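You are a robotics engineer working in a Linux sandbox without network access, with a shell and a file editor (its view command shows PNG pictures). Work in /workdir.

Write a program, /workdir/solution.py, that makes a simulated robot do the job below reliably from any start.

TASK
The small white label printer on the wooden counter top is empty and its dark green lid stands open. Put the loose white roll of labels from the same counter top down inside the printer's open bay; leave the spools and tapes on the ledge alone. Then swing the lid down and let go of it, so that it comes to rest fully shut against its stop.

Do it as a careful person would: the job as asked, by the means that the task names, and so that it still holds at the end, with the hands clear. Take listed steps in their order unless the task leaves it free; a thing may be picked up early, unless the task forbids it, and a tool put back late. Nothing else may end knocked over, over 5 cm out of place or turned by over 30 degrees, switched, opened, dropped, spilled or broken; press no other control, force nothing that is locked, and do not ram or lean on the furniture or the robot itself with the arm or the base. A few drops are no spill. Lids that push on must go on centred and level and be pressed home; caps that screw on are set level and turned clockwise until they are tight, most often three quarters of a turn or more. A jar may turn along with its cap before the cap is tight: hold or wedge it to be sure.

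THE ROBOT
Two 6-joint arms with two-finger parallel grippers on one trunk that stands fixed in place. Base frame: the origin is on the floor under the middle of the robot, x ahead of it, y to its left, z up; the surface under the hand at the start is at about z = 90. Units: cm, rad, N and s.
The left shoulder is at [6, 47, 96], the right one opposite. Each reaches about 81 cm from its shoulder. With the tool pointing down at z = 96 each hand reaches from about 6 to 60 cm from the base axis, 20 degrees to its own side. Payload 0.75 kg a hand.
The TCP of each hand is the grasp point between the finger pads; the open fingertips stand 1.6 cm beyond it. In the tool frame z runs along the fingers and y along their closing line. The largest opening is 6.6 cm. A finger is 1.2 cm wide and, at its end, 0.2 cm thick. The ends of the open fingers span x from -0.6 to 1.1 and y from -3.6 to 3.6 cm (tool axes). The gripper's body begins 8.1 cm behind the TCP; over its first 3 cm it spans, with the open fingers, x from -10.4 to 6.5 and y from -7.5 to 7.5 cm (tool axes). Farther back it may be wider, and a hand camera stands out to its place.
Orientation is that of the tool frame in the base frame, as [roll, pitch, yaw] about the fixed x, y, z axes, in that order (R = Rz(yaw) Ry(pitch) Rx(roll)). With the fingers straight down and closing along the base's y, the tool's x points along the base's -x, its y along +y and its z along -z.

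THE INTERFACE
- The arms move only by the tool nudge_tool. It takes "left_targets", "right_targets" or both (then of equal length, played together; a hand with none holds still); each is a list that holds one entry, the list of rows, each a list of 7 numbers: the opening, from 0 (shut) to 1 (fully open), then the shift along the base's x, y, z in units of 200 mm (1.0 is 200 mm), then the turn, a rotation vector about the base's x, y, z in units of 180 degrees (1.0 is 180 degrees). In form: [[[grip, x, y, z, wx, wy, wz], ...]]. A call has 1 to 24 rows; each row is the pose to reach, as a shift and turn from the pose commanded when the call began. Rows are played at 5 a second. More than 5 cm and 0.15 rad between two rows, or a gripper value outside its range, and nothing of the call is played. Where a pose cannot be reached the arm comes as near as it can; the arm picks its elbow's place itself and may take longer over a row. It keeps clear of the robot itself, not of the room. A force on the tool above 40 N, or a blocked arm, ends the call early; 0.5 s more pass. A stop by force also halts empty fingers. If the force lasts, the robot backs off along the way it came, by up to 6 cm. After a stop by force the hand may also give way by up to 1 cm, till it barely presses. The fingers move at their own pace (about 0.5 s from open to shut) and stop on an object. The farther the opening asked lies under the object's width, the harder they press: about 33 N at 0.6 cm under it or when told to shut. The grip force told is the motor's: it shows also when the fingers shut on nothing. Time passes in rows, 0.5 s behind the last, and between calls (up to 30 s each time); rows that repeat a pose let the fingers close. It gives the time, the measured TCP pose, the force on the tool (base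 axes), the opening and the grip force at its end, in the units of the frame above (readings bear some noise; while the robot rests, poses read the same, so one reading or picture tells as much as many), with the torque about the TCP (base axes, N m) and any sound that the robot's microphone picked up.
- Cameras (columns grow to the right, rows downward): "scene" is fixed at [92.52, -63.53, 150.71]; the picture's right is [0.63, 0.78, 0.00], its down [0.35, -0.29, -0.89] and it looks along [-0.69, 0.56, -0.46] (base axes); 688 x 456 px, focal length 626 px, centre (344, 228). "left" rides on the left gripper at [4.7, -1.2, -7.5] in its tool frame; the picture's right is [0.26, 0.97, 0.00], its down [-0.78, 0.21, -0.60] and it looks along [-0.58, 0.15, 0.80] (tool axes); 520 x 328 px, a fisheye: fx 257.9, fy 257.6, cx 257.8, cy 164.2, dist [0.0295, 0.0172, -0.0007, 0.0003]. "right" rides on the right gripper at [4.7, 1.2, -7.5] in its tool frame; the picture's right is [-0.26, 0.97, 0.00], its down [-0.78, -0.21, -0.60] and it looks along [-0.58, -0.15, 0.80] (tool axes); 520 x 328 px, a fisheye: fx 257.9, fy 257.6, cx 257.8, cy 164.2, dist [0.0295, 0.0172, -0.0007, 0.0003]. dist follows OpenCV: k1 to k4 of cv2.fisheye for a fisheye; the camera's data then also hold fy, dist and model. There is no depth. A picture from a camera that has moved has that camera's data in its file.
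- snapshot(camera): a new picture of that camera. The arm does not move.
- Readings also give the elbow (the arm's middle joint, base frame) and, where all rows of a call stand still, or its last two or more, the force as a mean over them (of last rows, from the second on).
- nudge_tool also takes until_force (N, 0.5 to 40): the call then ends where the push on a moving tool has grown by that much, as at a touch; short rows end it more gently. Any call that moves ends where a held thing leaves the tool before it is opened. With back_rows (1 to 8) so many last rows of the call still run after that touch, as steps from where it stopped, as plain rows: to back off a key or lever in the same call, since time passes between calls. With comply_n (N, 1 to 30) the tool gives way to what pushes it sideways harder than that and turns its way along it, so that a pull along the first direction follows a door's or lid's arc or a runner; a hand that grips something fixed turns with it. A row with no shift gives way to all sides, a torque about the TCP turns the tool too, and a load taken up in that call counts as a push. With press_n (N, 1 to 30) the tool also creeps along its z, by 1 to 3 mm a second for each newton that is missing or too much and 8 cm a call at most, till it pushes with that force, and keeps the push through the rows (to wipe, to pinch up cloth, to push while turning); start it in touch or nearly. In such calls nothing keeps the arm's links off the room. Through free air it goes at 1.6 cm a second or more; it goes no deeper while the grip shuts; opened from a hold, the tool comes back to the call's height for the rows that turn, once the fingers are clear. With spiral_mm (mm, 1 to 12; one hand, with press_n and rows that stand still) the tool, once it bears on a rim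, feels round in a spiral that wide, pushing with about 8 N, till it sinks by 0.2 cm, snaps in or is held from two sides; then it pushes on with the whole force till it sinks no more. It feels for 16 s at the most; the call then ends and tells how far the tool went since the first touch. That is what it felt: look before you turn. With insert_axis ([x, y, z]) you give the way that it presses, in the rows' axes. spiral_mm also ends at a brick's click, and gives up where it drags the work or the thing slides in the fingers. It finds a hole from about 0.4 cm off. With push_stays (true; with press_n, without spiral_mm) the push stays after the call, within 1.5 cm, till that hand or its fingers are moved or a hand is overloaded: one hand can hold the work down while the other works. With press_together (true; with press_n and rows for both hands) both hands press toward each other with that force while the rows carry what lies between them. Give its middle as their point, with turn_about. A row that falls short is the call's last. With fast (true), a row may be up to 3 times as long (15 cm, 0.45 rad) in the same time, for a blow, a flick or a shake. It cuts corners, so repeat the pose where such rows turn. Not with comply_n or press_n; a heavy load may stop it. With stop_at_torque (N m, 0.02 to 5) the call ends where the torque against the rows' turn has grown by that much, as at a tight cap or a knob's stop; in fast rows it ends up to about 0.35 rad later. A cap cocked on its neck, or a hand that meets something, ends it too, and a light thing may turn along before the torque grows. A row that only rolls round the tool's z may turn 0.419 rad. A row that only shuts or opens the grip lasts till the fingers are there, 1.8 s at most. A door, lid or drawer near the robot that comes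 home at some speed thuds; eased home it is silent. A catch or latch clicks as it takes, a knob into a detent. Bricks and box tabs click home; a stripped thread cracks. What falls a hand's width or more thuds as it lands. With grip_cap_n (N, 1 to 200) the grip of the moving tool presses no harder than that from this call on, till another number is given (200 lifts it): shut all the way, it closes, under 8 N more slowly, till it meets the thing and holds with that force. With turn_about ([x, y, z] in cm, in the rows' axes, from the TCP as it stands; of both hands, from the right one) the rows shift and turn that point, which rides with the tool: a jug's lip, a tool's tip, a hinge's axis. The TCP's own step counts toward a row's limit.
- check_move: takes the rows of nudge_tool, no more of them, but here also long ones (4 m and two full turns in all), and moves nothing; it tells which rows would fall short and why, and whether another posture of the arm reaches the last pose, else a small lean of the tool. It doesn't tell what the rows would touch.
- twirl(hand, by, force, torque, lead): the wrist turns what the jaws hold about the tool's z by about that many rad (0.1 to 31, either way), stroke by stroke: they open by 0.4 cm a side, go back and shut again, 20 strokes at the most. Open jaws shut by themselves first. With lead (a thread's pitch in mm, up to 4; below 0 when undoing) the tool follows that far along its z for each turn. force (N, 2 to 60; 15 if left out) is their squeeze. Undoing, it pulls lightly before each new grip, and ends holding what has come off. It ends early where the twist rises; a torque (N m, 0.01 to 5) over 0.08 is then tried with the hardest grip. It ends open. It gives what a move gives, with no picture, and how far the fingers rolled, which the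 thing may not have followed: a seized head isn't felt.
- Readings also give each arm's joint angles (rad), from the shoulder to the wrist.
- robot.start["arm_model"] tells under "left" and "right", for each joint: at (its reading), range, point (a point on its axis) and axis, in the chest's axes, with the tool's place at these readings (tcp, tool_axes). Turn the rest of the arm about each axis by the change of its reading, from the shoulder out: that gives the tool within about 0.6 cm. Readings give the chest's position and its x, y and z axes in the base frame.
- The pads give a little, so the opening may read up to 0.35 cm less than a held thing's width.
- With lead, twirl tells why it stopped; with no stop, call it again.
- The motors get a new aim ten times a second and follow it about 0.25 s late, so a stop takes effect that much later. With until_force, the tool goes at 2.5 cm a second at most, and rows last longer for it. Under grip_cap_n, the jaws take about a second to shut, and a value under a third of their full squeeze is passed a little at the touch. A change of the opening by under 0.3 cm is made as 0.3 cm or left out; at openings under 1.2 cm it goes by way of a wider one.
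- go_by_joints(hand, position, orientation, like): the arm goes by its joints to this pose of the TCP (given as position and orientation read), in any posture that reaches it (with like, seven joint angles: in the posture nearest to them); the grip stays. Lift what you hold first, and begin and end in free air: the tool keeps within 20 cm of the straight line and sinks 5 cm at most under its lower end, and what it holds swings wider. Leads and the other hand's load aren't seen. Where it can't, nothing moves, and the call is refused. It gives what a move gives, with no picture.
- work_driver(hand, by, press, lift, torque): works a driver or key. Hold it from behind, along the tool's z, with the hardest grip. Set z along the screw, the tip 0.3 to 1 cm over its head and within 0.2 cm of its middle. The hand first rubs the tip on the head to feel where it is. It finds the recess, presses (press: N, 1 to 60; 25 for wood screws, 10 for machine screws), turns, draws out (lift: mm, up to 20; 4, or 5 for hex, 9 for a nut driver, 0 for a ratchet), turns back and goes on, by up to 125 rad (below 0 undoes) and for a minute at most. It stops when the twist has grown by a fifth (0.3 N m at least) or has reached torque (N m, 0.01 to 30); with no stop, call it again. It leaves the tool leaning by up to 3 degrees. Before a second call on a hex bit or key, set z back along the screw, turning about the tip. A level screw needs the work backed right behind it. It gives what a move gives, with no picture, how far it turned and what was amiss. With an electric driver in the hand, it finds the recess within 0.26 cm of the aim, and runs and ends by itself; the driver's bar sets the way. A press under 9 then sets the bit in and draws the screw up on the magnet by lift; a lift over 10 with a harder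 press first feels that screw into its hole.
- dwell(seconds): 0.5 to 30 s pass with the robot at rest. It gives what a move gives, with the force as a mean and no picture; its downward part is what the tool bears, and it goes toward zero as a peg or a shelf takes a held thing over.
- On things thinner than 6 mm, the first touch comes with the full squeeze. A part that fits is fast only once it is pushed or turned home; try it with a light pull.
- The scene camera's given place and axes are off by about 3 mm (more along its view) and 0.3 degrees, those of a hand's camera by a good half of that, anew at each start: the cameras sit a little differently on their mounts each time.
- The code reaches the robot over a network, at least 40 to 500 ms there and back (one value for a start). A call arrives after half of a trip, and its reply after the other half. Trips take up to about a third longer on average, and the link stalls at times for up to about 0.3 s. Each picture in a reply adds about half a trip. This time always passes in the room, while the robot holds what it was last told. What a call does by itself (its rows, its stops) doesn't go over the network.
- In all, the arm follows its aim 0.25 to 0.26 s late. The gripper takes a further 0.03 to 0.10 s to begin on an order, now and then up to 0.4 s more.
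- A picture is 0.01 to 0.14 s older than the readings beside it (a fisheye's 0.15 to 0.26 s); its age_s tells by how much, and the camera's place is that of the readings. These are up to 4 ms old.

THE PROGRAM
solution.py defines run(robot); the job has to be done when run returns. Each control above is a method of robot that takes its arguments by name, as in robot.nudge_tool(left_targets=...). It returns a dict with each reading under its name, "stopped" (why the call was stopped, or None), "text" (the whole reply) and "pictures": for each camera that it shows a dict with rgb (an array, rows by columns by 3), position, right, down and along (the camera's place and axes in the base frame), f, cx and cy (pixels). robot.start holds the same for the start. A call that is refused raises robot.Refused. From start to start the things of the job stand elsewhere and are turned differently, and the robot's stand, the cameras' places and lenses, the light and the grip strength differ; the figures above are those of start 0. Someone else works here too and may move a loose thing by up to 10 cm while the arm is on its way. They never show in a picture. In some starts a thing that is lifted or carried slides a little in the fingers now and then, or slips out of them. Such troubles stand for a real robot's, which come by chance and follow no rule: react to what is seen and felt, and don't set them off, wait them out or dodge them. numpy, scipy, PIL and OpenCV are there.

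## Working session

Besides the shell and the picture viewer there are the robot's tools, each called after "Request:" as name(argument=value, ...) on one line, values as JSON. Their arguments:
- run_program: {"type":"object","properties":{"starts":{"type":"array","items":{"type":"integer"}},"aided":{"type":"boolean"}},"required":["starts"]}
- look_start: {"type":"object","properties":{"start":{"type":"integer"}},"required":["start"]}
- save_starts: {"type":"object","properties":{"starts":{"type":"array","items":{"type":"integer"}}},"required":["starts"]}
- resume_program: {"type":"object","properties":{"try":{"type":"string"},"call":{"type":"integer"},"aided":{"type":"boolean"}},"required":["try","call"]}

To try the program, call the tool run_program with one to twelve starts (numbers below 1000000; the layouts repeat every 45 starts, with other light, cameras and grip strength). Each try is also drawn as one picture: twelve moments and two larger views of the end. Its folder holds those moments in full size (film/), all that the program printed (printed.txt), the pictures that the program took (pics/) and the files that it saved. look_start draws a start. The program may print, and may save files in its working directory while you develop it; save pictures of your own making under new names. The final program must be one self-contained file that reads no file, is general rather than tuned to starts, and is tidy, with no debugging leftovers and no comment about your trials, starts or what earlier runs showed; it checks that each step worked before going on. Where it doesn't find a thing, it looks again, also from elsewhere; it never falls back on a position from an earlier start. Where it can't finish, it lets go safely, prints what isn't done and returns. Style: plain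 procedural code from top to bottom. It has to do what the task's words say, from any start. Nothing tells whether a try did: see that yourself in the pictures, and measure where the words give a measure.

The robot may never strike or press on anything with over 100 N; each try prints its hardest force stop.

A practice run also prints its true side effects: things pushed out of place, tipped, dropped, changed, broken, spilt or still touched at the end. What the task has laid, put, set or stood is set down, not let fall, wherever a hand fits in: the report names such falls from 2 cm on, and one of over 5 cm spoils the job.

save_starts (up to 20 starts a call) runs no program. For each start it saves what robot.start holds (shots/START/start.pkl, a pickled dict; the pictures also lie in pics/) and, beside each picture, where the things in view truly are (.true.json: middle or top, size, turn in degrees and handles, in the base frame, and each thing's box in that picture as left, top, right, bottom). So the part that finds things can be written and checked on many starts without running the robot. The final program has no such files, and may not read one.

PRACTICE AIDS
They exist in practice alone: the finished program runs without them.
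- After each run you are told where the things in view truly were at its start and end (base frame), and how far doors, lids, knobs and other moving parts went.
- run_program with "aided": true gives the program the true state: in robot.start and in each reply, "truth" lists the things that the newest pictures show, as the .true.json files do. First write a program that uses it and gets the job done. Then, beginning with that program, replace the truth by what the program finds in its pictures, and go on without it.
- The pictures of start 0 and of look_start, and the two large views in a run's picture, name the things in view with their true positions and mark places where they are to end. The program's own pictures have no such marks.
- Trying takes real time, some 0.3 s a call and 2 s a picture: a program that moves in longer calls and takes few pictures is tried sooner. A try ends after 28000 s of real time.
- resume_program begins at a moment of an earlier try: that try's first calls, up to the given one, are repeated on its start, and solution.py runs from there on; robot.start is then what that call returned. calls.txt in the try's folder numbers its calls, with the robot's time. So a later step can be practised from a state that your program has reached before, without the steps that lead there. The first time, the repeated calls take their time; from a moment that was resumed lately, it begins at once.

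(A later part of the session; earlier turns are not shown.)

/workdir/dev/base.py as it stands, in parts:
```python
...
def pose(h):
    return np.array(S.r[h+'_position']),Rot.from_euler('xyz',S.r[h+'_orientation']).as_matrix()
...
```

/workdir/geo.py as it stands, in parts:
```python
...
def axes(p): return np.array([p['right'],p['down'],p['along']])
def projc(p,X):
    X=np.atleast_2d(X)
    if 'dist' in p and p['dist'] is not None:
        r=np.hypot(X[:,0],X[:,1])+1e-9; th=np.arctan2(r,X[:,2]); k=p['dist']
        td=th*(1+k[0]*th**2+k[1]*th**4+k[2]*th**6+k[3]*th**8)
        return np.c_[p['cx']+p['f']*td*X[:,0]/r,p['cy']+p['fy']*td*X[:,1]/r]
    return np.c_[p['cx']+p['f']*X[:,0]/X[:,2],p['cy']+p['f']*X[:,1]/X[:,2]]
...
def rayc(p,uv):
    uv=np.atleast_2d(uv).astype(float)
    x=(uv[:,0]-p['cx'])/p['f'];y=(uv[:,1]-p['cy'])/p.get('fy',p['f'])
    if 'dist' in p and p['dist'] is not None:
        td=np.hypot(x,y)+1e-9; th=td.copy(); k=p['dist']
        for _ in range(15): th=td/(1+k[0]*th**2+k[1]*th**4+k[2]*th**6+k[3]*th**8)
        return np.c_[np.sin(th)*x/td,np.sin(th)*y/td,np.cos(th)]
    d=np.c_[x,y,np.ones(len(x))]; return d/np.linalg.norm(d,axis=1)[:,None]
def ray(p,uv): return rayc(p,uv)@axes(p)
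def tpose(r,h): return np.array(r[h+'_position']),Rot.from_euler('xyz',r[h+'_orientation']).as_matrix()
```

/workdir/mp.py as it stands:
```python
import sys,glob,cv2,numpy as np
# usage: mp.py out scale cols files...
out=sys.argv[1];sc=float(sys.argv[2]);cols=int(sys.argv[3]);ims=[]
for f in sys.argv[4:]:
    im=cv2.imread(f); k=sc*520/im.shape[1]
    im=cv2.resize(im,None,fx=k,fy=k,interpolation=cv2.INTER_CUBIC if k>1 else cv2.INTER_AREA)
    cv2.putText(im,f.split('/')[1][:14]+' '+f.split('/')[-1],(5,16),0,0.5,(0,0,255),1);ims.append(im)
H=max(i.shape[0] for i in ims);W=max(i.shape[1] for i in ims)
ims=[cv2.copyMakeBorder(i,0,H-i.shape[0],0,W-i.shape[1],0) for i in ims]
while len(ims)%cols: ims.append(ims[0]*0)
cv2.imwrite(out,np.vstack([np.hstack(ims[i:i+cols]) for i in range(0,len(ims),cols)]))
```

View /workdir/z.png

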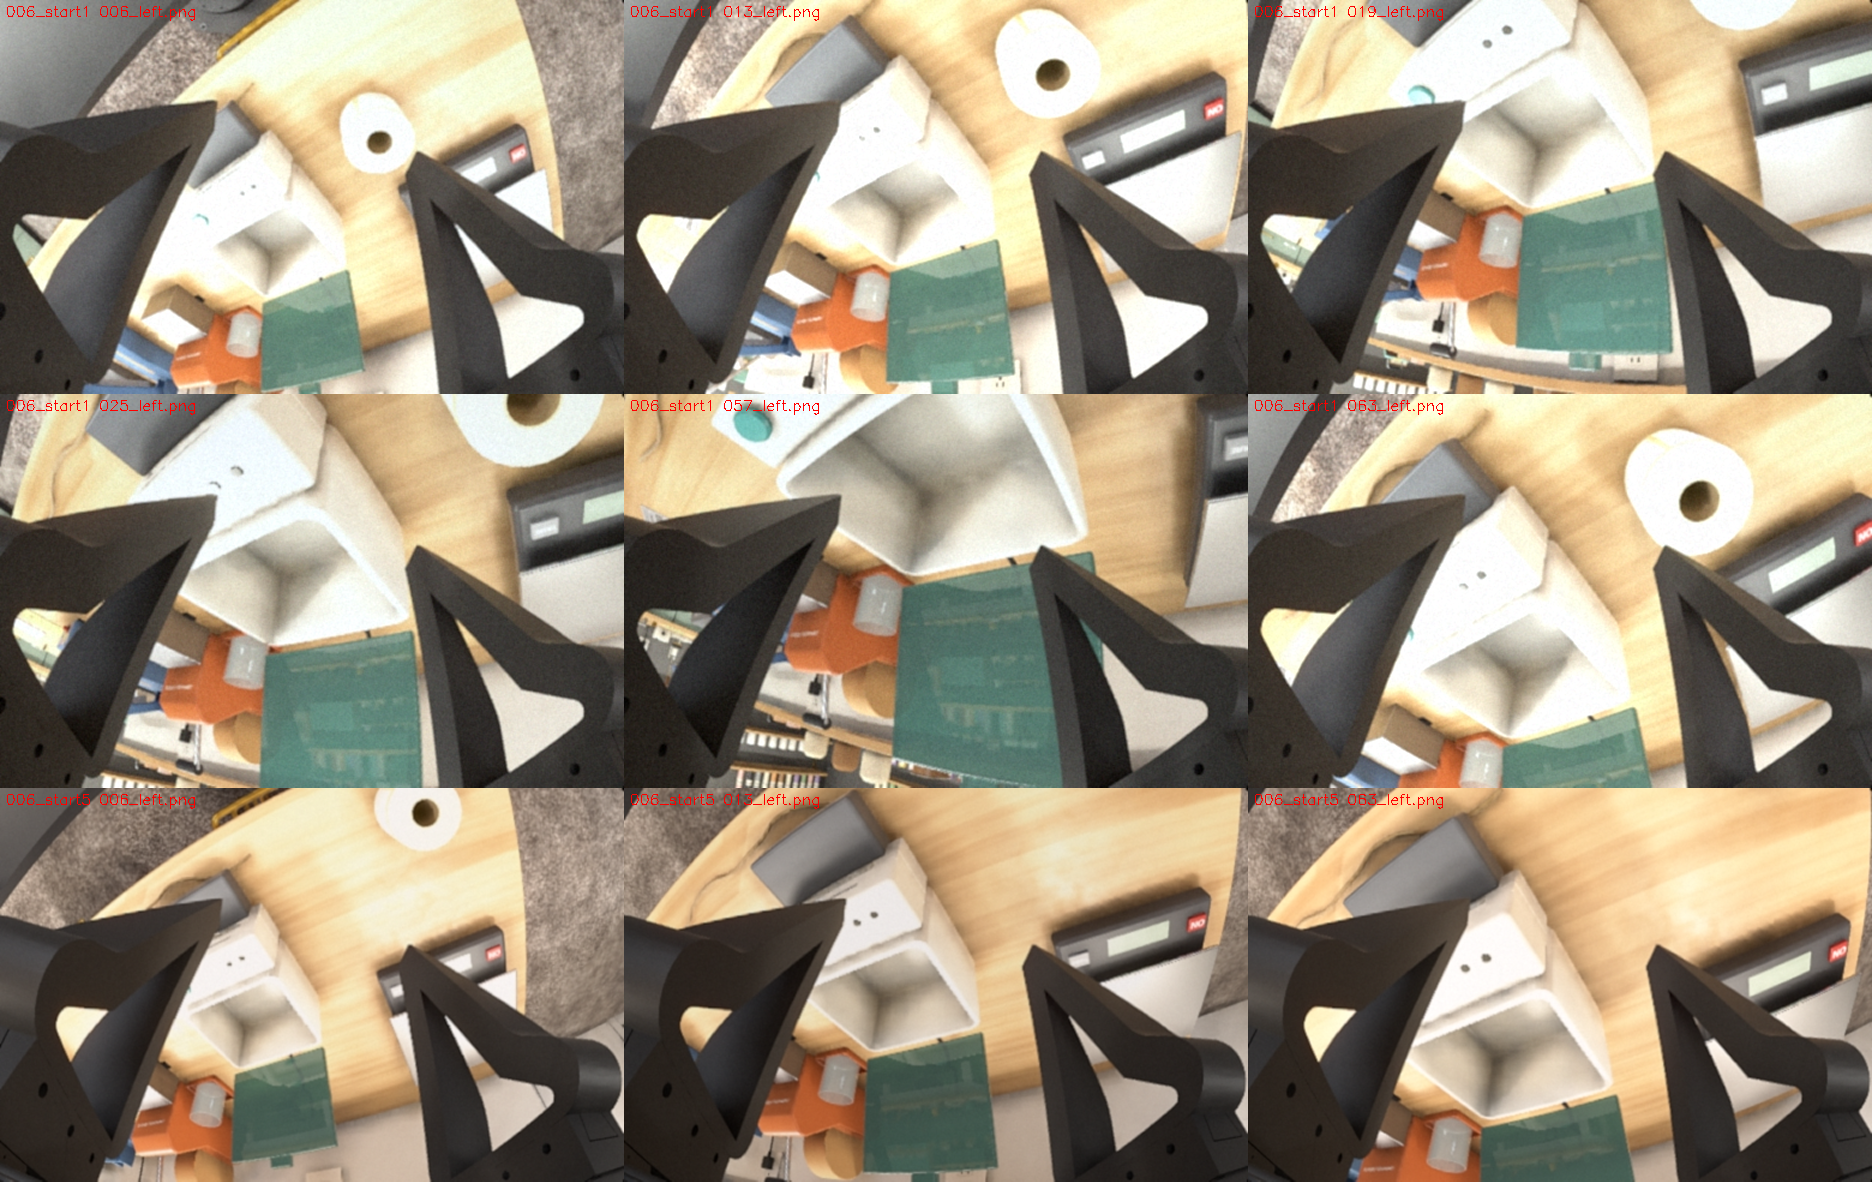

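```bash
cd /workdir; cat > tri.py <<'E'
from geo import *
P=[pickle.load(open(f'shots/{s}/start.pkl','rb'))['pictures']['scene'] for s in (0,1)]
O=[np.array([48.2,-3,90]),np.array([48.2,2,90])];off=[(360,220),(100,236)]
pts={'rim+-':((497,590),(188,395)),'rim++':((730,442),(335,535)),'rim-+':((472,298),(645,425)),'rim--':((248,418),(478,306)),
'blk--':((153,385),(585,298)),'blk-+':((385,266),(760,413)),'lidtop-':((590,278),(100,65)),'lidtop+':((838,145),(243,168)),'dot1':((352,317),(662,387)),'dot2':((379,304),(682,402)),'btn':((233,371),(577,318)),'tray+':((265,312),(875,470)),'tray-':((68,405),(725,375)),'tab':((730,178),(152,76)),'counter':((652,105),None)}
for k,v in pts.items():
    A=np.zeros((3,3));b=np.zeros(3);L=[]
    for p,o,f,u in zip(P,O,off,v):
        if u is None: continue
        d=ray(p,(np.array(u)+.5)/4-.5+f)[0];M=np.eye(3)-np.outer(d,d);A+=M;b+=M@(p['position']-o);L.append((M,p['position']-o,d))
    if len(L)<2: print(k,L[0][1]-L[0][2]*L[0][1][2]/L[0][2][2]);continue
    x=np.linalg.solve(A,b);print(k,x,np.linalg.norm(L[0][0]@(x-L[0][1])).round(2))
E
python3 tri.py; python3 mp.py z.png 3 1 runs/006_start5/pics/025_left.png
```

```text
rim+- [ 5.75 -6.4   8.07] 0.26
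rim++ [5.59 6.26 8.06] 0.33
rim-+ [-5.86  6.    8.37] 0.31
rim-- [-5.57 -6.35  8.49] 0.27
blk-- [-10.19  -6.54   7.5 ] 0.3
blk-+ [-10.37   6.2    7.53] 0.33
lidtop- [ 7.6  -6.37 20.89] 0.25
lidtop+ [ 7.51  6.28 20.95] 0.37
dot1 [-8.59  2.37  7.6 ] 0.3
dot2 [-8.56  3.86  7.6 ] 0.3
btn [-8.55 -4.1   7.96] 0.32
tray+ [-15.8    5.29   3.08] 0.45
tray- [-15.87  -5.52   2.96] 0.27
tab [ 7.85 -0.22 22.2 ] 0.3
counter [-19.37  37.14   0.  ]
```

View /workdir/z.png

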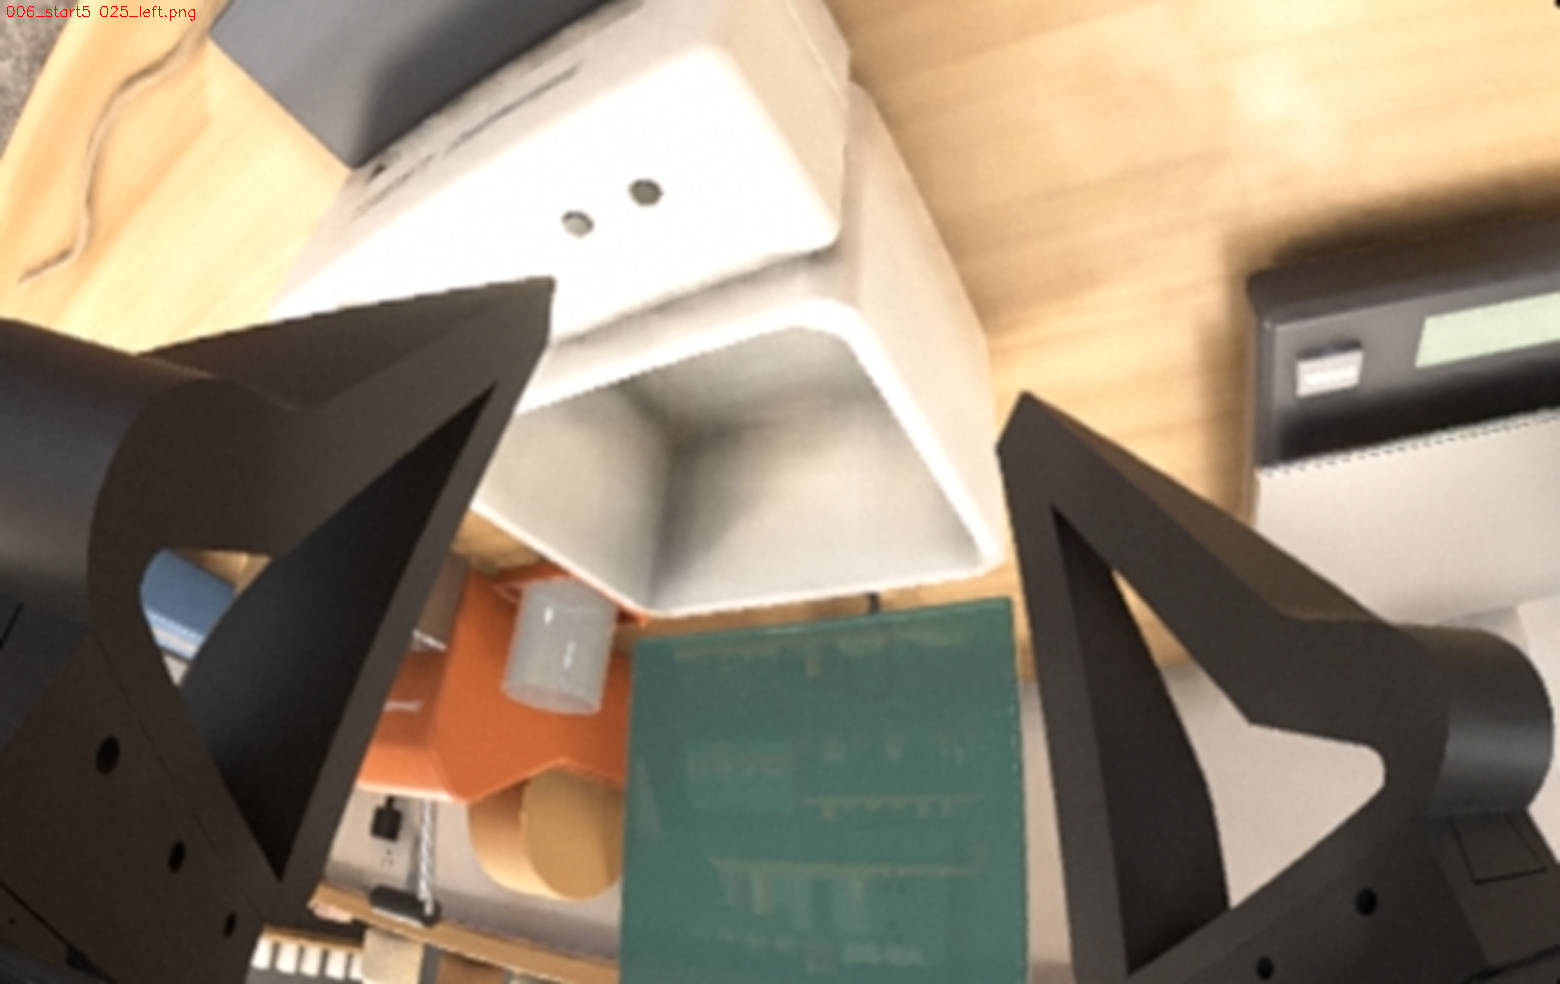

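```bash
cd /workdir; cat > fitdev.py <<'E'
from geo import *
from scipy.optimize import least_squares
from scipy.ndimage import map_coordinates, gaussian_filter1d
from scipy.spatial import ConvexHull
D=dict(bx=6.0,by=6.5,rim=8.7,wall=0.5,rc=0.9,kx0=-10.4,kx1=-6.3,ky=6.5,kz=7.9,tx=-15.9,ty=5.4,tz=3.2,l0=0.3,l1=12.0,ly=6.4,la=-0.35,lb=0.35,tab=13.2,taby=1.3,ta=-0.35,tb=0.35,br=1.0)
def box(x0,x1,y,z0,z1): return np.array([[a,b,c] for a in (x0,x1) for b in (-y,y) for c in (z0,z1)],float)
def rounded(x,y,r,zs):
    return np.array([[sx*(x-r+r*np.cos(a)),sy*(y-r+r*np.sin(a)),z] for sx in (-1,1) for sy in (-1,1) for a in (0,np.pi/4,np.pi/2) for z in zs])
def lidpts(P,ang):
    c,s=np.cos(ang),np.sin(ang)
    return np.c_[6.2-c*P[:,0]+s*P[:,2],P[:,1],9.3+s*P[:,0]+c*P[:,2]]
def parts(D,ang):
    a=np.arange(12)*np.pi/6
    return [('white',rounded(D['bx'],D['by'],D['rc'],(0.2,D['rim']))),
     ('white',box(D['kx0'],D['kx1'],D['ky'],0.2,D['kz'])),
     ('dark',box(D['tx'],D['kx0'],D['ty'],0.2,D['tz'])),
     ('green',lidpts(box(D['l0'],D['l1'],D['ly'],D['la'],D['lb']),ang)),
     ('green',lidpts(box(D['l1'],D['tab'],D['taby'],D['ta'],D['tb']),ang)),
     ('green',np.array([[-8.4+D['br']*np.cos(t),-4.1+D['br']*np.sin(t),z] for t in a for z in (7.9,8.2)])),
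     ('bay',rounded(D['bx']-D['wall'],D['by']-D['wall'],D['rc']-0.3,(D['rim'],)))]
KIND={'white':1,'dark':2,'green':3,'bay':4}
def feats(p):
    im=cv2.GaussianBlur(p['rgb'].astype(np.float32),(0,0),0.7);R,G,B=im[...,0],im[...,1],im[...,2]
    return {'white':1.5*(B-R)/(B+R+60)+0.25*B/255*1.0,'dark':-(R-0.3*B)/255*0.7,'green':(G-R)/(G+R+40)-0.25*R/255,'bay':-B/255*0.8}
def outline(p,Rc,tc,prt,step=0.5):
    # Rc,tc: printer->camera
    H,W=p['rgb'].shape[:2];lab=np.zeros((H,W),np.uint8);eye=-Rc.T@tc;out=[]
    dist=[np.linalg.norm(V.mean(0)-eye) for k,V in prt]
    dist[5]=dist[1]-.01;dist[6]=dist[0]-.01
    if eye[0]<-6.2: dist[1]=min(dist[1],dist[0]-.1);dist[5]=dist[1]-.01
    else: dist[1]=max(dist[1],dist[0]+.1);dist[5]=dist[1]-.01
    dist[2]=dist[1]+(-.05 if eye[0]<-10.4 else .05)
    for i in np.argsort(dist)[::-1]:
        k,V=prt[i];C=V@Rc.T+tc;m=C.mean(0);m/=np.linalg.norm(m)
        u=np.cross(m,[0,1,0.]);u/=np.linalg.norm(u);v=np.cross(m,u)
        if (C@m).min()<0.5: continue
        hv=ConvexHull(np.c_[C@u,C@v]/(C@m)[:,None]).vertices
        A=[];B=[];T=[]
        for a,b in zip(hv,np.roll(hv,-1)):
            n=max(1,int(round(np.linalg.norm(V[a]-V[b])/step)))
            A+=[a]*n;B+=[b]*n;T+=list((np.arange(n)+.5)/n)
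        A,B,T=map(np.array,(A,B,T));X=V[A]+T[:,None]*(V[B]-V[A])
        uv=projc(p,X@Rc.T+tc);d=projc(p,(X+0.01*(V[B]-V[A]))@Rc.T+tc)-uv
        n=np.c_[d[:,1],-d[:,0]]/(np.linalg.norm(d,axis=1)[:,None]+1e-9)
        poly=np.vstack([np.vstack([projc(p,C[a]),uv[A==a]]) for a in hv])
        cv2.fillPoly(lab,[np.round(poly*8).astype(np.int32)],KIND[k],shift=3)
        out.append((i,k,A,B,T,X,uv,n))
    res=[]
    for i,k,A,B,T,X,uv,n in out:
        def L(q):
            q=np.round(q).astype(int);ok=(q[:,0]>=0)&(q[:,0]<W)&(q[:,1]>=0)&(q[:,1]<H)
            return np.where(ok,lab[q[:,1].clip(0,H-1),q[:,0].clip(0,W-1)],99)
        li,lo=L(uv-2*n),L(uv+2*n)
        ok=(li==KIND[k])&(lo!=KIND[k])&(lo!=99)
        if k=='white': ok=((li==1)|(li==4))&(lo==0)
        if k in('white','dark'): ok&=X[:,2]>0.6
        if k=='bay': ok&=lo!=3
        res.append((i,k,A[ok],B[ok],T[ok],X[ok],uv[ok],n[ok]))
    return res
def fingers(p):
    if 'dist' not in p: return np.zeros(p['rgb'].shape[:2],np.uint8)
    g=cv2.GaussianBlur(p['rgb'],(0,0),1).astype(int);m=((g.max(2)<85)&(g[...,1]-g[...,0]<9)).astype(np.uint8)
    m=cv2.morphologyEx(m,cv2.MORPH_OPEN,np.ones((5,5)))
    n,l=cv2.connectedComponents(m);keep=np.isin(l,[x for x in np.unique(l[-3]) if x])
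    return cv2.dilate(keep.astype(np.uint8),np.ones((9,9)))
def match(p,F,mask,ol,w):
    M=[];s=np.arange(-w-1,w+1.01,0.5);tot=0
    for i,k,A,B,T,X,uv,n in ol:
        if not len(X): continue
        q=uv[:,None]+s[:,None]*n[:,None]
        v=map_coordinates(F[k],[q[...,1],q[...,0]],order=1,mode='nearest')
        g=-gaussian_filter1d(v,1.6,axis=1,order=1,mode='nearest')*2
        mk=map_coordinates(mask,[q[...,1],q[...,0]],order=0,mode='nearest')>0
        g[mk]=0
        j=(g*np.exp(-.5*(s/w)**2))[:,1:-1].argmax(1)+1;r=np.arange(len(j))
        a,b,c=g[r,j-1],g[r,j],g[r,j+1]
        off=s[j]+0.5*np.clip(0.5*(a-c)/np.minimum(a-2*b+c,-1e-9),-1,1)
        ok=(b>0.012)&(b>=a)&(b>=c)&~mk[:,len(s)//2];tot+=(~mk[:,len(s)//2]).sum()
        M.append((i,A[ok],B[ok],T[ok],X[ok],(uv+off[:,None]*n)[ok],n[ok],np.minimum(b[ok]/0.04,1)))
    return M,tot
def campose(p,org,x,piv):
    dR=Rot.from_rotvec(x[:3]).as_matrix()
    Ax=axes(p);u,_,v=np.linalg.svd(Ax);Ax=u@v
    Rc=Ax@dR.T;eye=piv+x[3:6]+dR@(p['position']-piv)
    return Rc,Rc@(org-eye)
def coarse(p,F,mask,org,x,piv,prt,span=30):
    ol=outline(p,*campose(p,org,x,piv),prt,1.0)
    s=np.arange(-span,span+1,2);SX,SY=np.meshgrid(s,s);sh=np.c_[SX.ravel(),SY.ravel()];sc=0
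    for i,k,A,B,T,X,uv,n in ol:
        if k=='bay' or not len(X): continue
        f=cv2.GaussianBlur(F[k],(0,0),1.5)
        def at(f,q): q=(q[None]+sh[:,None]).astype(np.float32);return cv2.remap(f,q[...,0],q[...,1],cv2.INTER_LINEAR,borderMode=cv2.BORDER_REPLICATE)
        sc=sc+(np.clip(at(f,uv-3*n)-at(f,uv+3*n),-.1,.2)*(at(mask,uv)==0)).sum(1)
    b=sh[np.argmax(sc)];c=np.vstack([o[6] for o in ol]).mean(0)
    Rc,_=campose(p,org,x,piv);w=np.cross(rayc(p,c+b)[0]@Rc,rayc(p,c)[0]@Rc)
    x=x.copy();x[:3]+=w;x[3:6]-=np.cross(w,p['position']-piv);return x
def fit(p,org,piv,D=D,ang=np.radians(97.9),sig=(0.1,1.5)):
    F=feats(p);mask=fingers(p);prt=parts(D,ang);x=np.zeros(6)
    x=coarse(p,F,mask,org,x,piv,prt,36 if 'dist' in p else 10)
    for w in (12,8,5,3,2.5):
        M,tot=match(p,F,mask,outline(p,*campose(p,org,x,piv),prt),w)
        X,U,N,Wt=[np.concatenate([m[k] for m in M]) for k in (4,5,6,7)]
        def res(x):
            Rc,tc=campose(p,org,x,piv);return np.r_[Wt*((projc(p,X@Rc.T+tc)-U)*N).sum(1),x[:3]/sig[0],x[3:]/sig[1]]
        x=least_squares(res,x,loss='cauchy',f_scale=max(.7,w/4),x_scale=[.05]*3+[1]*3).x
    e=res(x)[:-6]/Wt
    return x,M,(abs(e)<1).sum()/tot,tot
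def draw(p,org,x,piv,D=D,ang=np.radians(97.9),k=2):
    im=cv2.resize(p['rgb'][:,:,::-1],None,fx=k,fy=k,interpolation=cv2.INTER_CUBIC)
    for o in outline(p,*campose(p,org,x,piv),parts(D,ang),.3):
        for u in o[6]: cv2.circle(im,tuple(np.round((u+.5)*k-.5).astype(int)),1,(255,0,255),-1)
    return im
def org_of(s):
    import json
    for c in ['scene','left','right']:
        for t in json.load(open(f'shots/{s%45}/pics/000_{c}.true.json'))['things']:
            if t['name']=='label printer lid': return np.array([t['pivot'][0]-6.2,t['pivot'][1],90])
if __name__=='__main__':
    data=[]
    for run,s in (('006_start1',1),('006_start5',5),('004_start0',0)):
        for e in pickle.load(open(f'runs/{run}/log.pkl','rb')):
            if e['cam']=='scene' or (s==0 and e['cam']=='left'): continue
            data.append((e['pic'],org_of(s),tpose(e['r'],e['cam'])[0],s))
    for s in range(0,35,2):
        p=pickle.load(open(f'shots/{s}/start.pkl','rb'))['pictures']['scene'];data.append((p,org_of(s),p['position'],s))
    keys=list(D)
    for it in range(3):
        fits=[fit(p,o,piv,D,sig=(0.1,1.5) if 'dist' in p else (.005,.3)) for p,o,piv,s in data]
        good=[i for i,f in enumerate(fits) if f[2]>0.35]
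        def res(v):
            DD=dict(zip(keys,v[:len(keys)]));prt=parts(DD,np.radians(97.9));out=[(v[:len(keys)]-v0[:len(keys)])*1.0]
            for n,i in enumerate(good):
                p,o,piv,s=data[i];x=v[len(keys)+6*n:][:6];Rc,tc=campose(p,o,x,piv)
                for j,A,B,T,X,U,N,W in fits[i][1]:
                    V=prt[j][1];X=V[A]+T[:,None]*(V[B]-V[A]);out.append(W*((projc(p,X@Rc.T+tc)-U)*N).sum(1))
                out.append(x/([.1]*3+[1.5]*3) if 'dist' in p else x/([.003]*3+[.2]*3))
            return np.concatenate(out)
        v0=np.r_[[D[k] for k in keys],np.concatenate([fits[i][0] for i in good])]
        v=least_squares(res,v0,loss='cauchy',f_scale=.7,x_scale='jac',max_nfev=8).x
        D.update(zip(keys,v[:len(keys)]));print({k:round(float(x),2) for k,x in D.items()})
    for (p,o,piv,s),f in zip(data,fits):
        if 'dist' in p: print(s,piv,np.degrees(f[0][:3]),f[0][3:],round(f[2],2),f[3])
    print([round(f[2],2) for d,f in zip(data,fits) if 'dist' not in d[0]])
    ims=[draw(data[i][0],data[i][1],fits[i][0],data[i][2],D) for i in (1,4,11,16)]
    cv2.imwrite('z.png',np.vstack([np.hstack(ims[:2]),np.hstack(ims[2:])]))
E
time python3 fitdev.py
```

```text
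{'bx': 6.01, 'by': 6.51, 'rim': 8.64, 'wall': 0.64, 'rc': 1.16, 'kx0': -10.42, 'kx1': -6.15, 'ky': 6.46, 'kz': 7.67, 'tx': -15.82, 'ty': 5.38, 'tz': 3.13, 'l0': 0.26, 'l1': 11.94, 'ly': 6.33, 'la': -0.8, 'lb': -0.17, 'tab': 13.15, 'taby': 1.19, 'ta': -0.73, 'tb': -0.09, 'br': 0.97}
{'bx': 6.02, 'by': 6.52, 'rim': 8.66, 'wall': 0.64, 'rc': 1.15, 'kx0': -10.45, 'kx1': -6.11, 'ky': 6.48, 'kz': 7.63, 'tx': -15.83, 'ty': 5.36, 'tz': 3.11, 'l0': 0.29, 'l1': 11.98, 'ly': 6.34, 'la': -0.91, 'lb': -0.28, 'tab': 13.19, 'taby': 1.16, 'ta': -0.81, 'tb': -0.22, 'br': 0.97}
{'bx': 6.03, 'by': 6.52, 'rim': 8.65, 'wall': 0.64, 'rc': 1.19, 'kx0': -10.46, 'kx1': -6.12, 'ky': 6.49, 'kz': 7.61, 'tx': -15.84, 'ty': 5.37, 'tz': 3.09, 'l0': 0.29, 'l1': 11.99, 'ly': 6.35, 'la': -0.93, 'lb': -0.3, 'tab': 13.2, 'taby': 1.13, 'ta': -0.83, 'tb': -0.22, 'br': 0.95}
1 [ 33.07  18.05 115.88] [-0.52  0.81 -3.23] [-0.19 -0.02 -0.53] 0.55 298
1 [ 37.13  13.77 109.81] [-0.35  0.35 -2.64] [-0.11 -0.11 -0.57] 0.57 296
1 [ 41.22   9.36 107.83] [ 0.18  0.26 -2.39] [-0.01 -0.08 -0.35] 0.68 291
1 [ 41.2    9.29 103.49] [ 0.23  0.22 -1.98] [ 0.1  -0.06 -0.36] 0.68 242
1 [ 45.3    4.95 104.46] [ 0.63  0.21 -1.85] [ 0.11 -0.02 -0.18] 0.7 224
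1 [ 38.44  12.2  104.84] [-0.6   0.83 -2.86] [ 0.02  0.01 -0.47] 0.54 243
1 [ 38.78  12.   112.22] [-0.47  0.96 -3.73] [ 0.23  0.28 -0.4 ] 0.48 225
1 [ 34.69  16.15 112.19] [-0.84  0.69 -3.07] [-0.03 -0.01 -0.74] 0.54 275
5 [ 37.4   17.21 115.94] [ 0.32 -2.53  2.39] [-0.42 -0.33  0.11] 0.7 261
5 [ 41.9   12.89 108.53] [ 0.04 -2.53  2.12] [-0.4  -0.35  0.07] 0.87 251
5 [ 45.87   9.   107.81] [-0.34 -2.12  1.99] [-0.53 -0.33  0.17] 0.64 296
5 [ 45.98   8.89 102.82] [-0.11 -2.15  1.81] [-0.48 -0.37  0.23] 0.77 234
5 [ 50.09   4.9  104.37] [-0.35 -1.69  1.89] [-0.63 -0.38  0.31] 0.73 240
5 [ 42.98  11.64 104.51] [ 0.4  -2.9   2.34] [-0.34 -0.44  0.03] 0.79 226
5 [ 43.07  11.78 107.61] [ 0.82 -1.86  2.44] [-0.09 -0.72  0.4 ] 0.67 186
5 [ 38.91  15.58 107.32] [ 0.35 -2.86  2.01] [-0.22 -0.33 -0.04] 0.73 225
0 [ 29.78 -14.41 111.72] [ 0.09  0.54 -1.76] [-0.47 -0.37  0.09] 0.77 253
0 [ 29.84 -14.25 111.79] [ 0.65  0.19 -1.49] [-0.54 -0.01  0.18] 0.76 250
0 [ 29.85 -14.23 111.81] [ 0.57  0.25 -1.53] [-0.55  0.01  0.24] 0.73 251
[np.float64(0.84), np.float64(0.79), np.float64(0.69), np.float64(0.74), np.float64(0.76), np.float64(0.54), np.float64(0.73), np.float64(0.74), np.float64(0.76), np.float64(0.73), np.float64(0.8), np.float64(0.83), np.float64(0.6), np.float64(0.67), np.float64(0.78), np.float64(0.78), np.float64(0.79), np.float64(0.79)]
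real	0m50.880s
user	0m55.451s
sys	0m0.436s
```

View /workdir/z.png

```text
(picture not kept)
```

```bash
cd /workdir
cat > clr.py <<'E'
from geo import *
def toolR(az,tilt,spin=0): return Rot.from_euler('zyz',[-spin,-tilt,az]).as_matrix()@np.diag([-1,1,-1.])
def finger(sg,w):
    P=[]
    for z in np.arange(1.6,-7,-.25):
        d=1.6-z;x0=max(-0.2-0.466*d,-3.2);x1=min(1.0+0.21*d,2.8);t=np.interp(d,[0,1.6,3.6,6.1],[.2,.8,1.45,2.2])
        for x in (x0,x1):
            for y in (0,t): P.append([x,sg*(w/2+y),z])
    return np.array(P)
def body(h):
    cy=-1.2 if h=='left' else 1.2
    P=[[x,cy+y,z] for x,z in((5.6,-7),(6.5,-8.4),(4.2,-7.9)) for y in(-1.2,0,1.2)]
    P+=[[x,y,z] for x in(-2.5,2.2) for y in np.linspace(-7.7,7.7,9) for z in(-7,-10)]
    P+=[[x,y,z] for x,z in((-10.4,-12),(-9.8,-9.6),(-8,-9.2)) for y in(-2.3,0,2.3)]
    return np.array(P)
def sdbox(P,c,hs):
    q=abs(P-c)-hs;return np.linalg.norm(np.maximum(q,0),axis=1)+np.minimum(q.max(1),0)
def sd(P):
    q=abs(P[:,:2])-[4.5,5.0];ins=0.88-(np.linalg.norm(np.maximum(q,0),axis=1)+np.minimum(q.max(1),0))
    wall=abs(ins+.32)-.32;dz=P[:,2]-8.65
    d=np.hypot(np.maximum(wall,0),np.maximum(dz,0))+np.minimum(np.maximum(wall,dz),0)
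    d=np.minimum(d,sdbox(P,[-8.3,0,4],[2.2,6.5,4.3]))
    a=np.radians(97.9);Q=P-[6.2,0,9.3];L=np.c_[-np.cos(a)*Q[:,0]+np.sin(a)*Q[:,2],Q[:,1],np.sin(a)*Q[:,0]+np.cos(a)*Q[:,2]]
    return np.minimum(d,sdbox(L,[6.7,0,-.4],[6.5,6.4,.55]))
a=np.arange(24)*np.pi/12
from scipy.optimize import minimize
for h,b in (('left',(48.2,7)),('left',(48.2,2)),('left',(48.2,-3)),('left',(53.2,2)),('left',(53.2,-3)),('right',(48.2,-8)),('right',(53.2,-3)),('right',(58.2,-8))):
  sh=np.array([6,47 if h=='left' else -47,96.]);O=np.array([*b,90]);az0=np.arctan2(b[1]-sh[1],b[0]-6)
  for side in (1,-1):
    out=[]
    for daz in (-20,0,20):
      for phi in (10,20,):
        az=az0+np.radians(daz);ph=np.radians(phi)
        Rg=toolR(0,ph).T;up=Rg[:,2];fw=Rg[:,0]
        top=np.array([0.24,-side*2.4,0.3])
        roll=np.array([top+3.6*(np.cos(t)*fw+np.sin(t)*np.array([0,1,0]))-up*z for t in a for z in np.linspace(0,5.5,6)]);c=top-2.75*up
        G=np.vstack([roll,finger(1,3.1),finger(-1,3.1),body(h)])
        def poses(o):
            res=[]
            for zb in (9.6,8,6,4,2.5,1.3):
                for th in np.radians(np.arange(phi,60,.5)):
                    R=Rot.from_euler('z',az).as_matrix()@Rot.from_euler('y',-(th-ph)*0).as_matrix()@toolR(0,ph)
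                    R=Rot.from_rotvec((th-ph)*np.array([np.sin(az0),-np.cos(az0),0])).as_matrix()@R
                    t=np.array([o[0],o[1],0])-R@c;t[2]=zb-(roll@R.T)[:,2].min()
                    if np.linalg.norm(O+t-20*R[:,2]-sh)<59.7: break
                res.append((t,R,th))
            return res
        ps=poses([0,0]);PP=np.vstack([G@R.T+t for t,R,th in ps[1:]])
        g=[(sd(PP+[x,y,0]).min(),x,y) for x in np.arange(-1.4,1.5,.2) for y in np.arange(-1.4,1.5,.2)]
        m=max(g);out.append(f'd{daz} f{phi}: {m[0]:.2f} ({m[1]:.1f},{m[2]:.1f}) th{np.degrees(ps[0][2]):.0f}/{np.degrees(ps[-1][2]):.0f}')
    print(h,b,side,' | '.join(out))
E
python3 clr.py
```

```text
left (48.2, 7) 1 d-20 f10: -0.40 (-1.2,1.4) th20/10 | d-20 f20: -0.17 (-1.2,1.4) th21/20 | d0 f10: -0.31 (-1.4,1.2) th17/10 | d0 f20: 0.38 (-1.4,-0.2) th20/20 | d20 f10: -0.38 (0.8,1.4) th16/10 | d20 f20: 0.44 (-1.2,-0.6) th20/20
left (48.2, 7) -1 d-20 f10: 0.16 (0.4,1.4) th16/10 | d-20 f20: 0.21 (0.8,1.4) th20/20 | d0 f10: 0.43 (0.2,1.4) th17/10 | d0 f20: 0.70 (1.0,1.4) th20/20 | d20 f10: 0.32 (-1.2,1.4) th20/10 | d20 f20: 0.94 (0.2,1.2) th21/20
left (48.2, 2) 1 d-20 f10: -0.35 (-1.0,1.4) th29/20 | d-20 f20: -0.35 (-1.2,1.4) th30/20 | d0 f10: 0.15 (-1.4,0.4) th26/16 | d0 f20: 0.36 (-1.4,-0.0) th26/20 | d20 f10: -0.32 (-0.8,1.4) th24/15 | d20 f20: 0.39 (-1.4,-0.6) th25/20
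left (48.2, 2) -1 d-20 f10: 0.25 (0.8,1.4) th24/15 | d-20 f20: 0.21 (0.8,1.4) th25/20 | d0 f10: 0.53 (0.8,1.4) th26/16 | d0 f20: 0.62 (1.0,1.4) th26/20 | d20 f10: 0.96 (-0.0,0.8) th29/20 | d20 f20: 0.99 (0.4,1.2) th30/20
left (48.2, -3) 1 d-20 f10: 0.10 (0.2,1.4) th37/29 | d-20 f20: 0.16 (-0.6,1.4) th38/30 | d0 f10: 0.59 (-0.0,-0.6) th34/26 | d0 f20: 0.52 (-0.2,-0.4) th35/26 | d20 f10: 0.45 (-0.8,-1.2) th32/24 | d20 f20: 0.64 (-0.6,-1.2) th34/26
left (48.2, -3) -1 d-20 f10: 0.04 (1.0,1.4) th32/24 | d-20 f20: 0.29 (1.2,1.4) th34/26 | d0 f10: 0.28 (0.8,1.4) th34/26 | d0 f20: 0.34 (1.0,1.4) th35/26 | d20 f10: 0.81 (0.2,0.8) th37/29 | d20 f20: 0.70 (0.4,1.2) th38/30
left (53.2, 2) 1 d-20 f10: 0.31 (0.4,1.0) th36/28 | d-20 f20: 0.19 (-0.2,0.8) th38/30 | d0 f10: 0.75 (-0.4,-1.0) th34/25 | d0 f20: 0.75 (-0.8,-1.0) th34/26 | d20 f10: 0.52 (-0.8,-1.2) th32/24 | d20 f20: 0.72 (-0.6,-1.2) th34/24
left (53.2, 2) -1 d-20 f10: 0.03 (1.0,1.4) th32/24 | d-20 f20: 0.30 (1.2,1.4) th34/24 | d0 f10: 0.37 (0.8,1.4) th34/25 | d0 f20: 0.42 (1.0,1.4) th34/26 | d20 f10: 0.94 (0.2,0.8) th36/28 | d20 f20: 0.82 (0.4,1.0) th38/30
left (53.2, -3) 1 d-20 f10: 0.63 (0.4,0.6) th45/36 | d-20 f20: 0.50 (0.4,0.4) th46/38 | d0 f10: 0.50 (0.6,-1.0) th42/34 | d0 f20: 0.53 (0.6,-1.2) th43/35 | d20 f10: 0.08 (1.0,-1.4) th40/32 | d20 f20: 0.26 (0.8,-1.4) th42/34
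left (53.2, -3) -1 d-20 f10: -0.24 (0.4,1.4) th40/32 | d-20 f20: -0.13 (1.2,1.4) th42/34 | d0 f10: 0.12 (1.0,1.4) th42/34 | d0 f20: 0.10 (1.0,1.4) th43/35 | d20 f10: 0.72 (0.2,0.8) th45/36 | d20 f20: 0.66 (0.4,1.0) th46/38
right (48.2, -8) 1 d-20 f10: 0.20 (-1.4,0.2) th18/10 | d-20 f20: 0.91 (0.2,-0.2) th20/20 | d0 f10: 0.38 (-0.0,0.6) th16/10 | d0 f20: 0.70 (1.0,0.6) th20/20 | d20 f10: 0.17 (0.4,1.4) th14/10 | d20 f20: 0.23 (1.0,1.4) th20/20
right (48.2, -8) -1 d-20 f10: -0.38 (0.6,1.4) th14/10 | d-20 f20: 0.46 (-1.2,1.4) th20/20 | d0 f10: -0.19 (-1.4,0.2) th16/10 | d0 f20: 0.38 (-1.4,1.4) th20/20 | d20 f10: -0.36 (-1.0,1.4) th18/10 | d20 f20: -0.20 (-1.2,-0.8) th20/20
right (53.2, -3) 1 d-20 f10: 0.98 (-0.0,0.6) th35/26 | d-20 f20: 0.89 (0.2,0.4) th36/28 | d0 f10: 0.37 (0.8,1.4) th32/24 | d0 f20: 0.49 (1.0,1.0) th33/24 | d20 f10: 0.10 (1.0,1.4) th30/22 | d20 f20: 0.34 (1.2,1.4) th32/23
right (53.2, -3) -1 d-20 f10: 0.42 (-0.8,1.4) th30/22 | d-20 f20: 0.70 (-0.8,1.2) th32/23 | d0 f10: 0.74 (-0.6,1.0) th32/24 | d0 f20: 0.71 (-0.8,0.8) th33/24 | d20 f10: 0.26 (0.2,-1.2) th35/26 | d20 f20: 0.16 (-0.4,-1.0) th36/28
right (58.2, -8) 1 d-20 f10: 1.12 (-0.0,0.6) th36/28 | d-20 f20: 1.01 (-0.0,0.2) th38/30 | d0 f10: 0.45 (0.6,1.2) th34/25 | d0 f20: 0.52 (0.8,1.0) th34/26 | d20 f10: 0.06 (1.0,1.4) th32/24 | d20 f20: 0.27 (1.2,1.4) th33/24
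right (58.2, -8) -1 d-20 f10: 0.61 (-0.4,1.2) th32/24 | d-20 f20: 0.80 (-0.4,1.2) th33/24 | d0 f10: 0.78 (-0.2,1.0) th34/25 | d0 f20: 0.82 (-0.4,1.2) th34/26 | d20 f10: 0.54 (-0.6,-0.4) th36/28 | d20 f20: 0.35 (0.2,-0.4) th38/30
```

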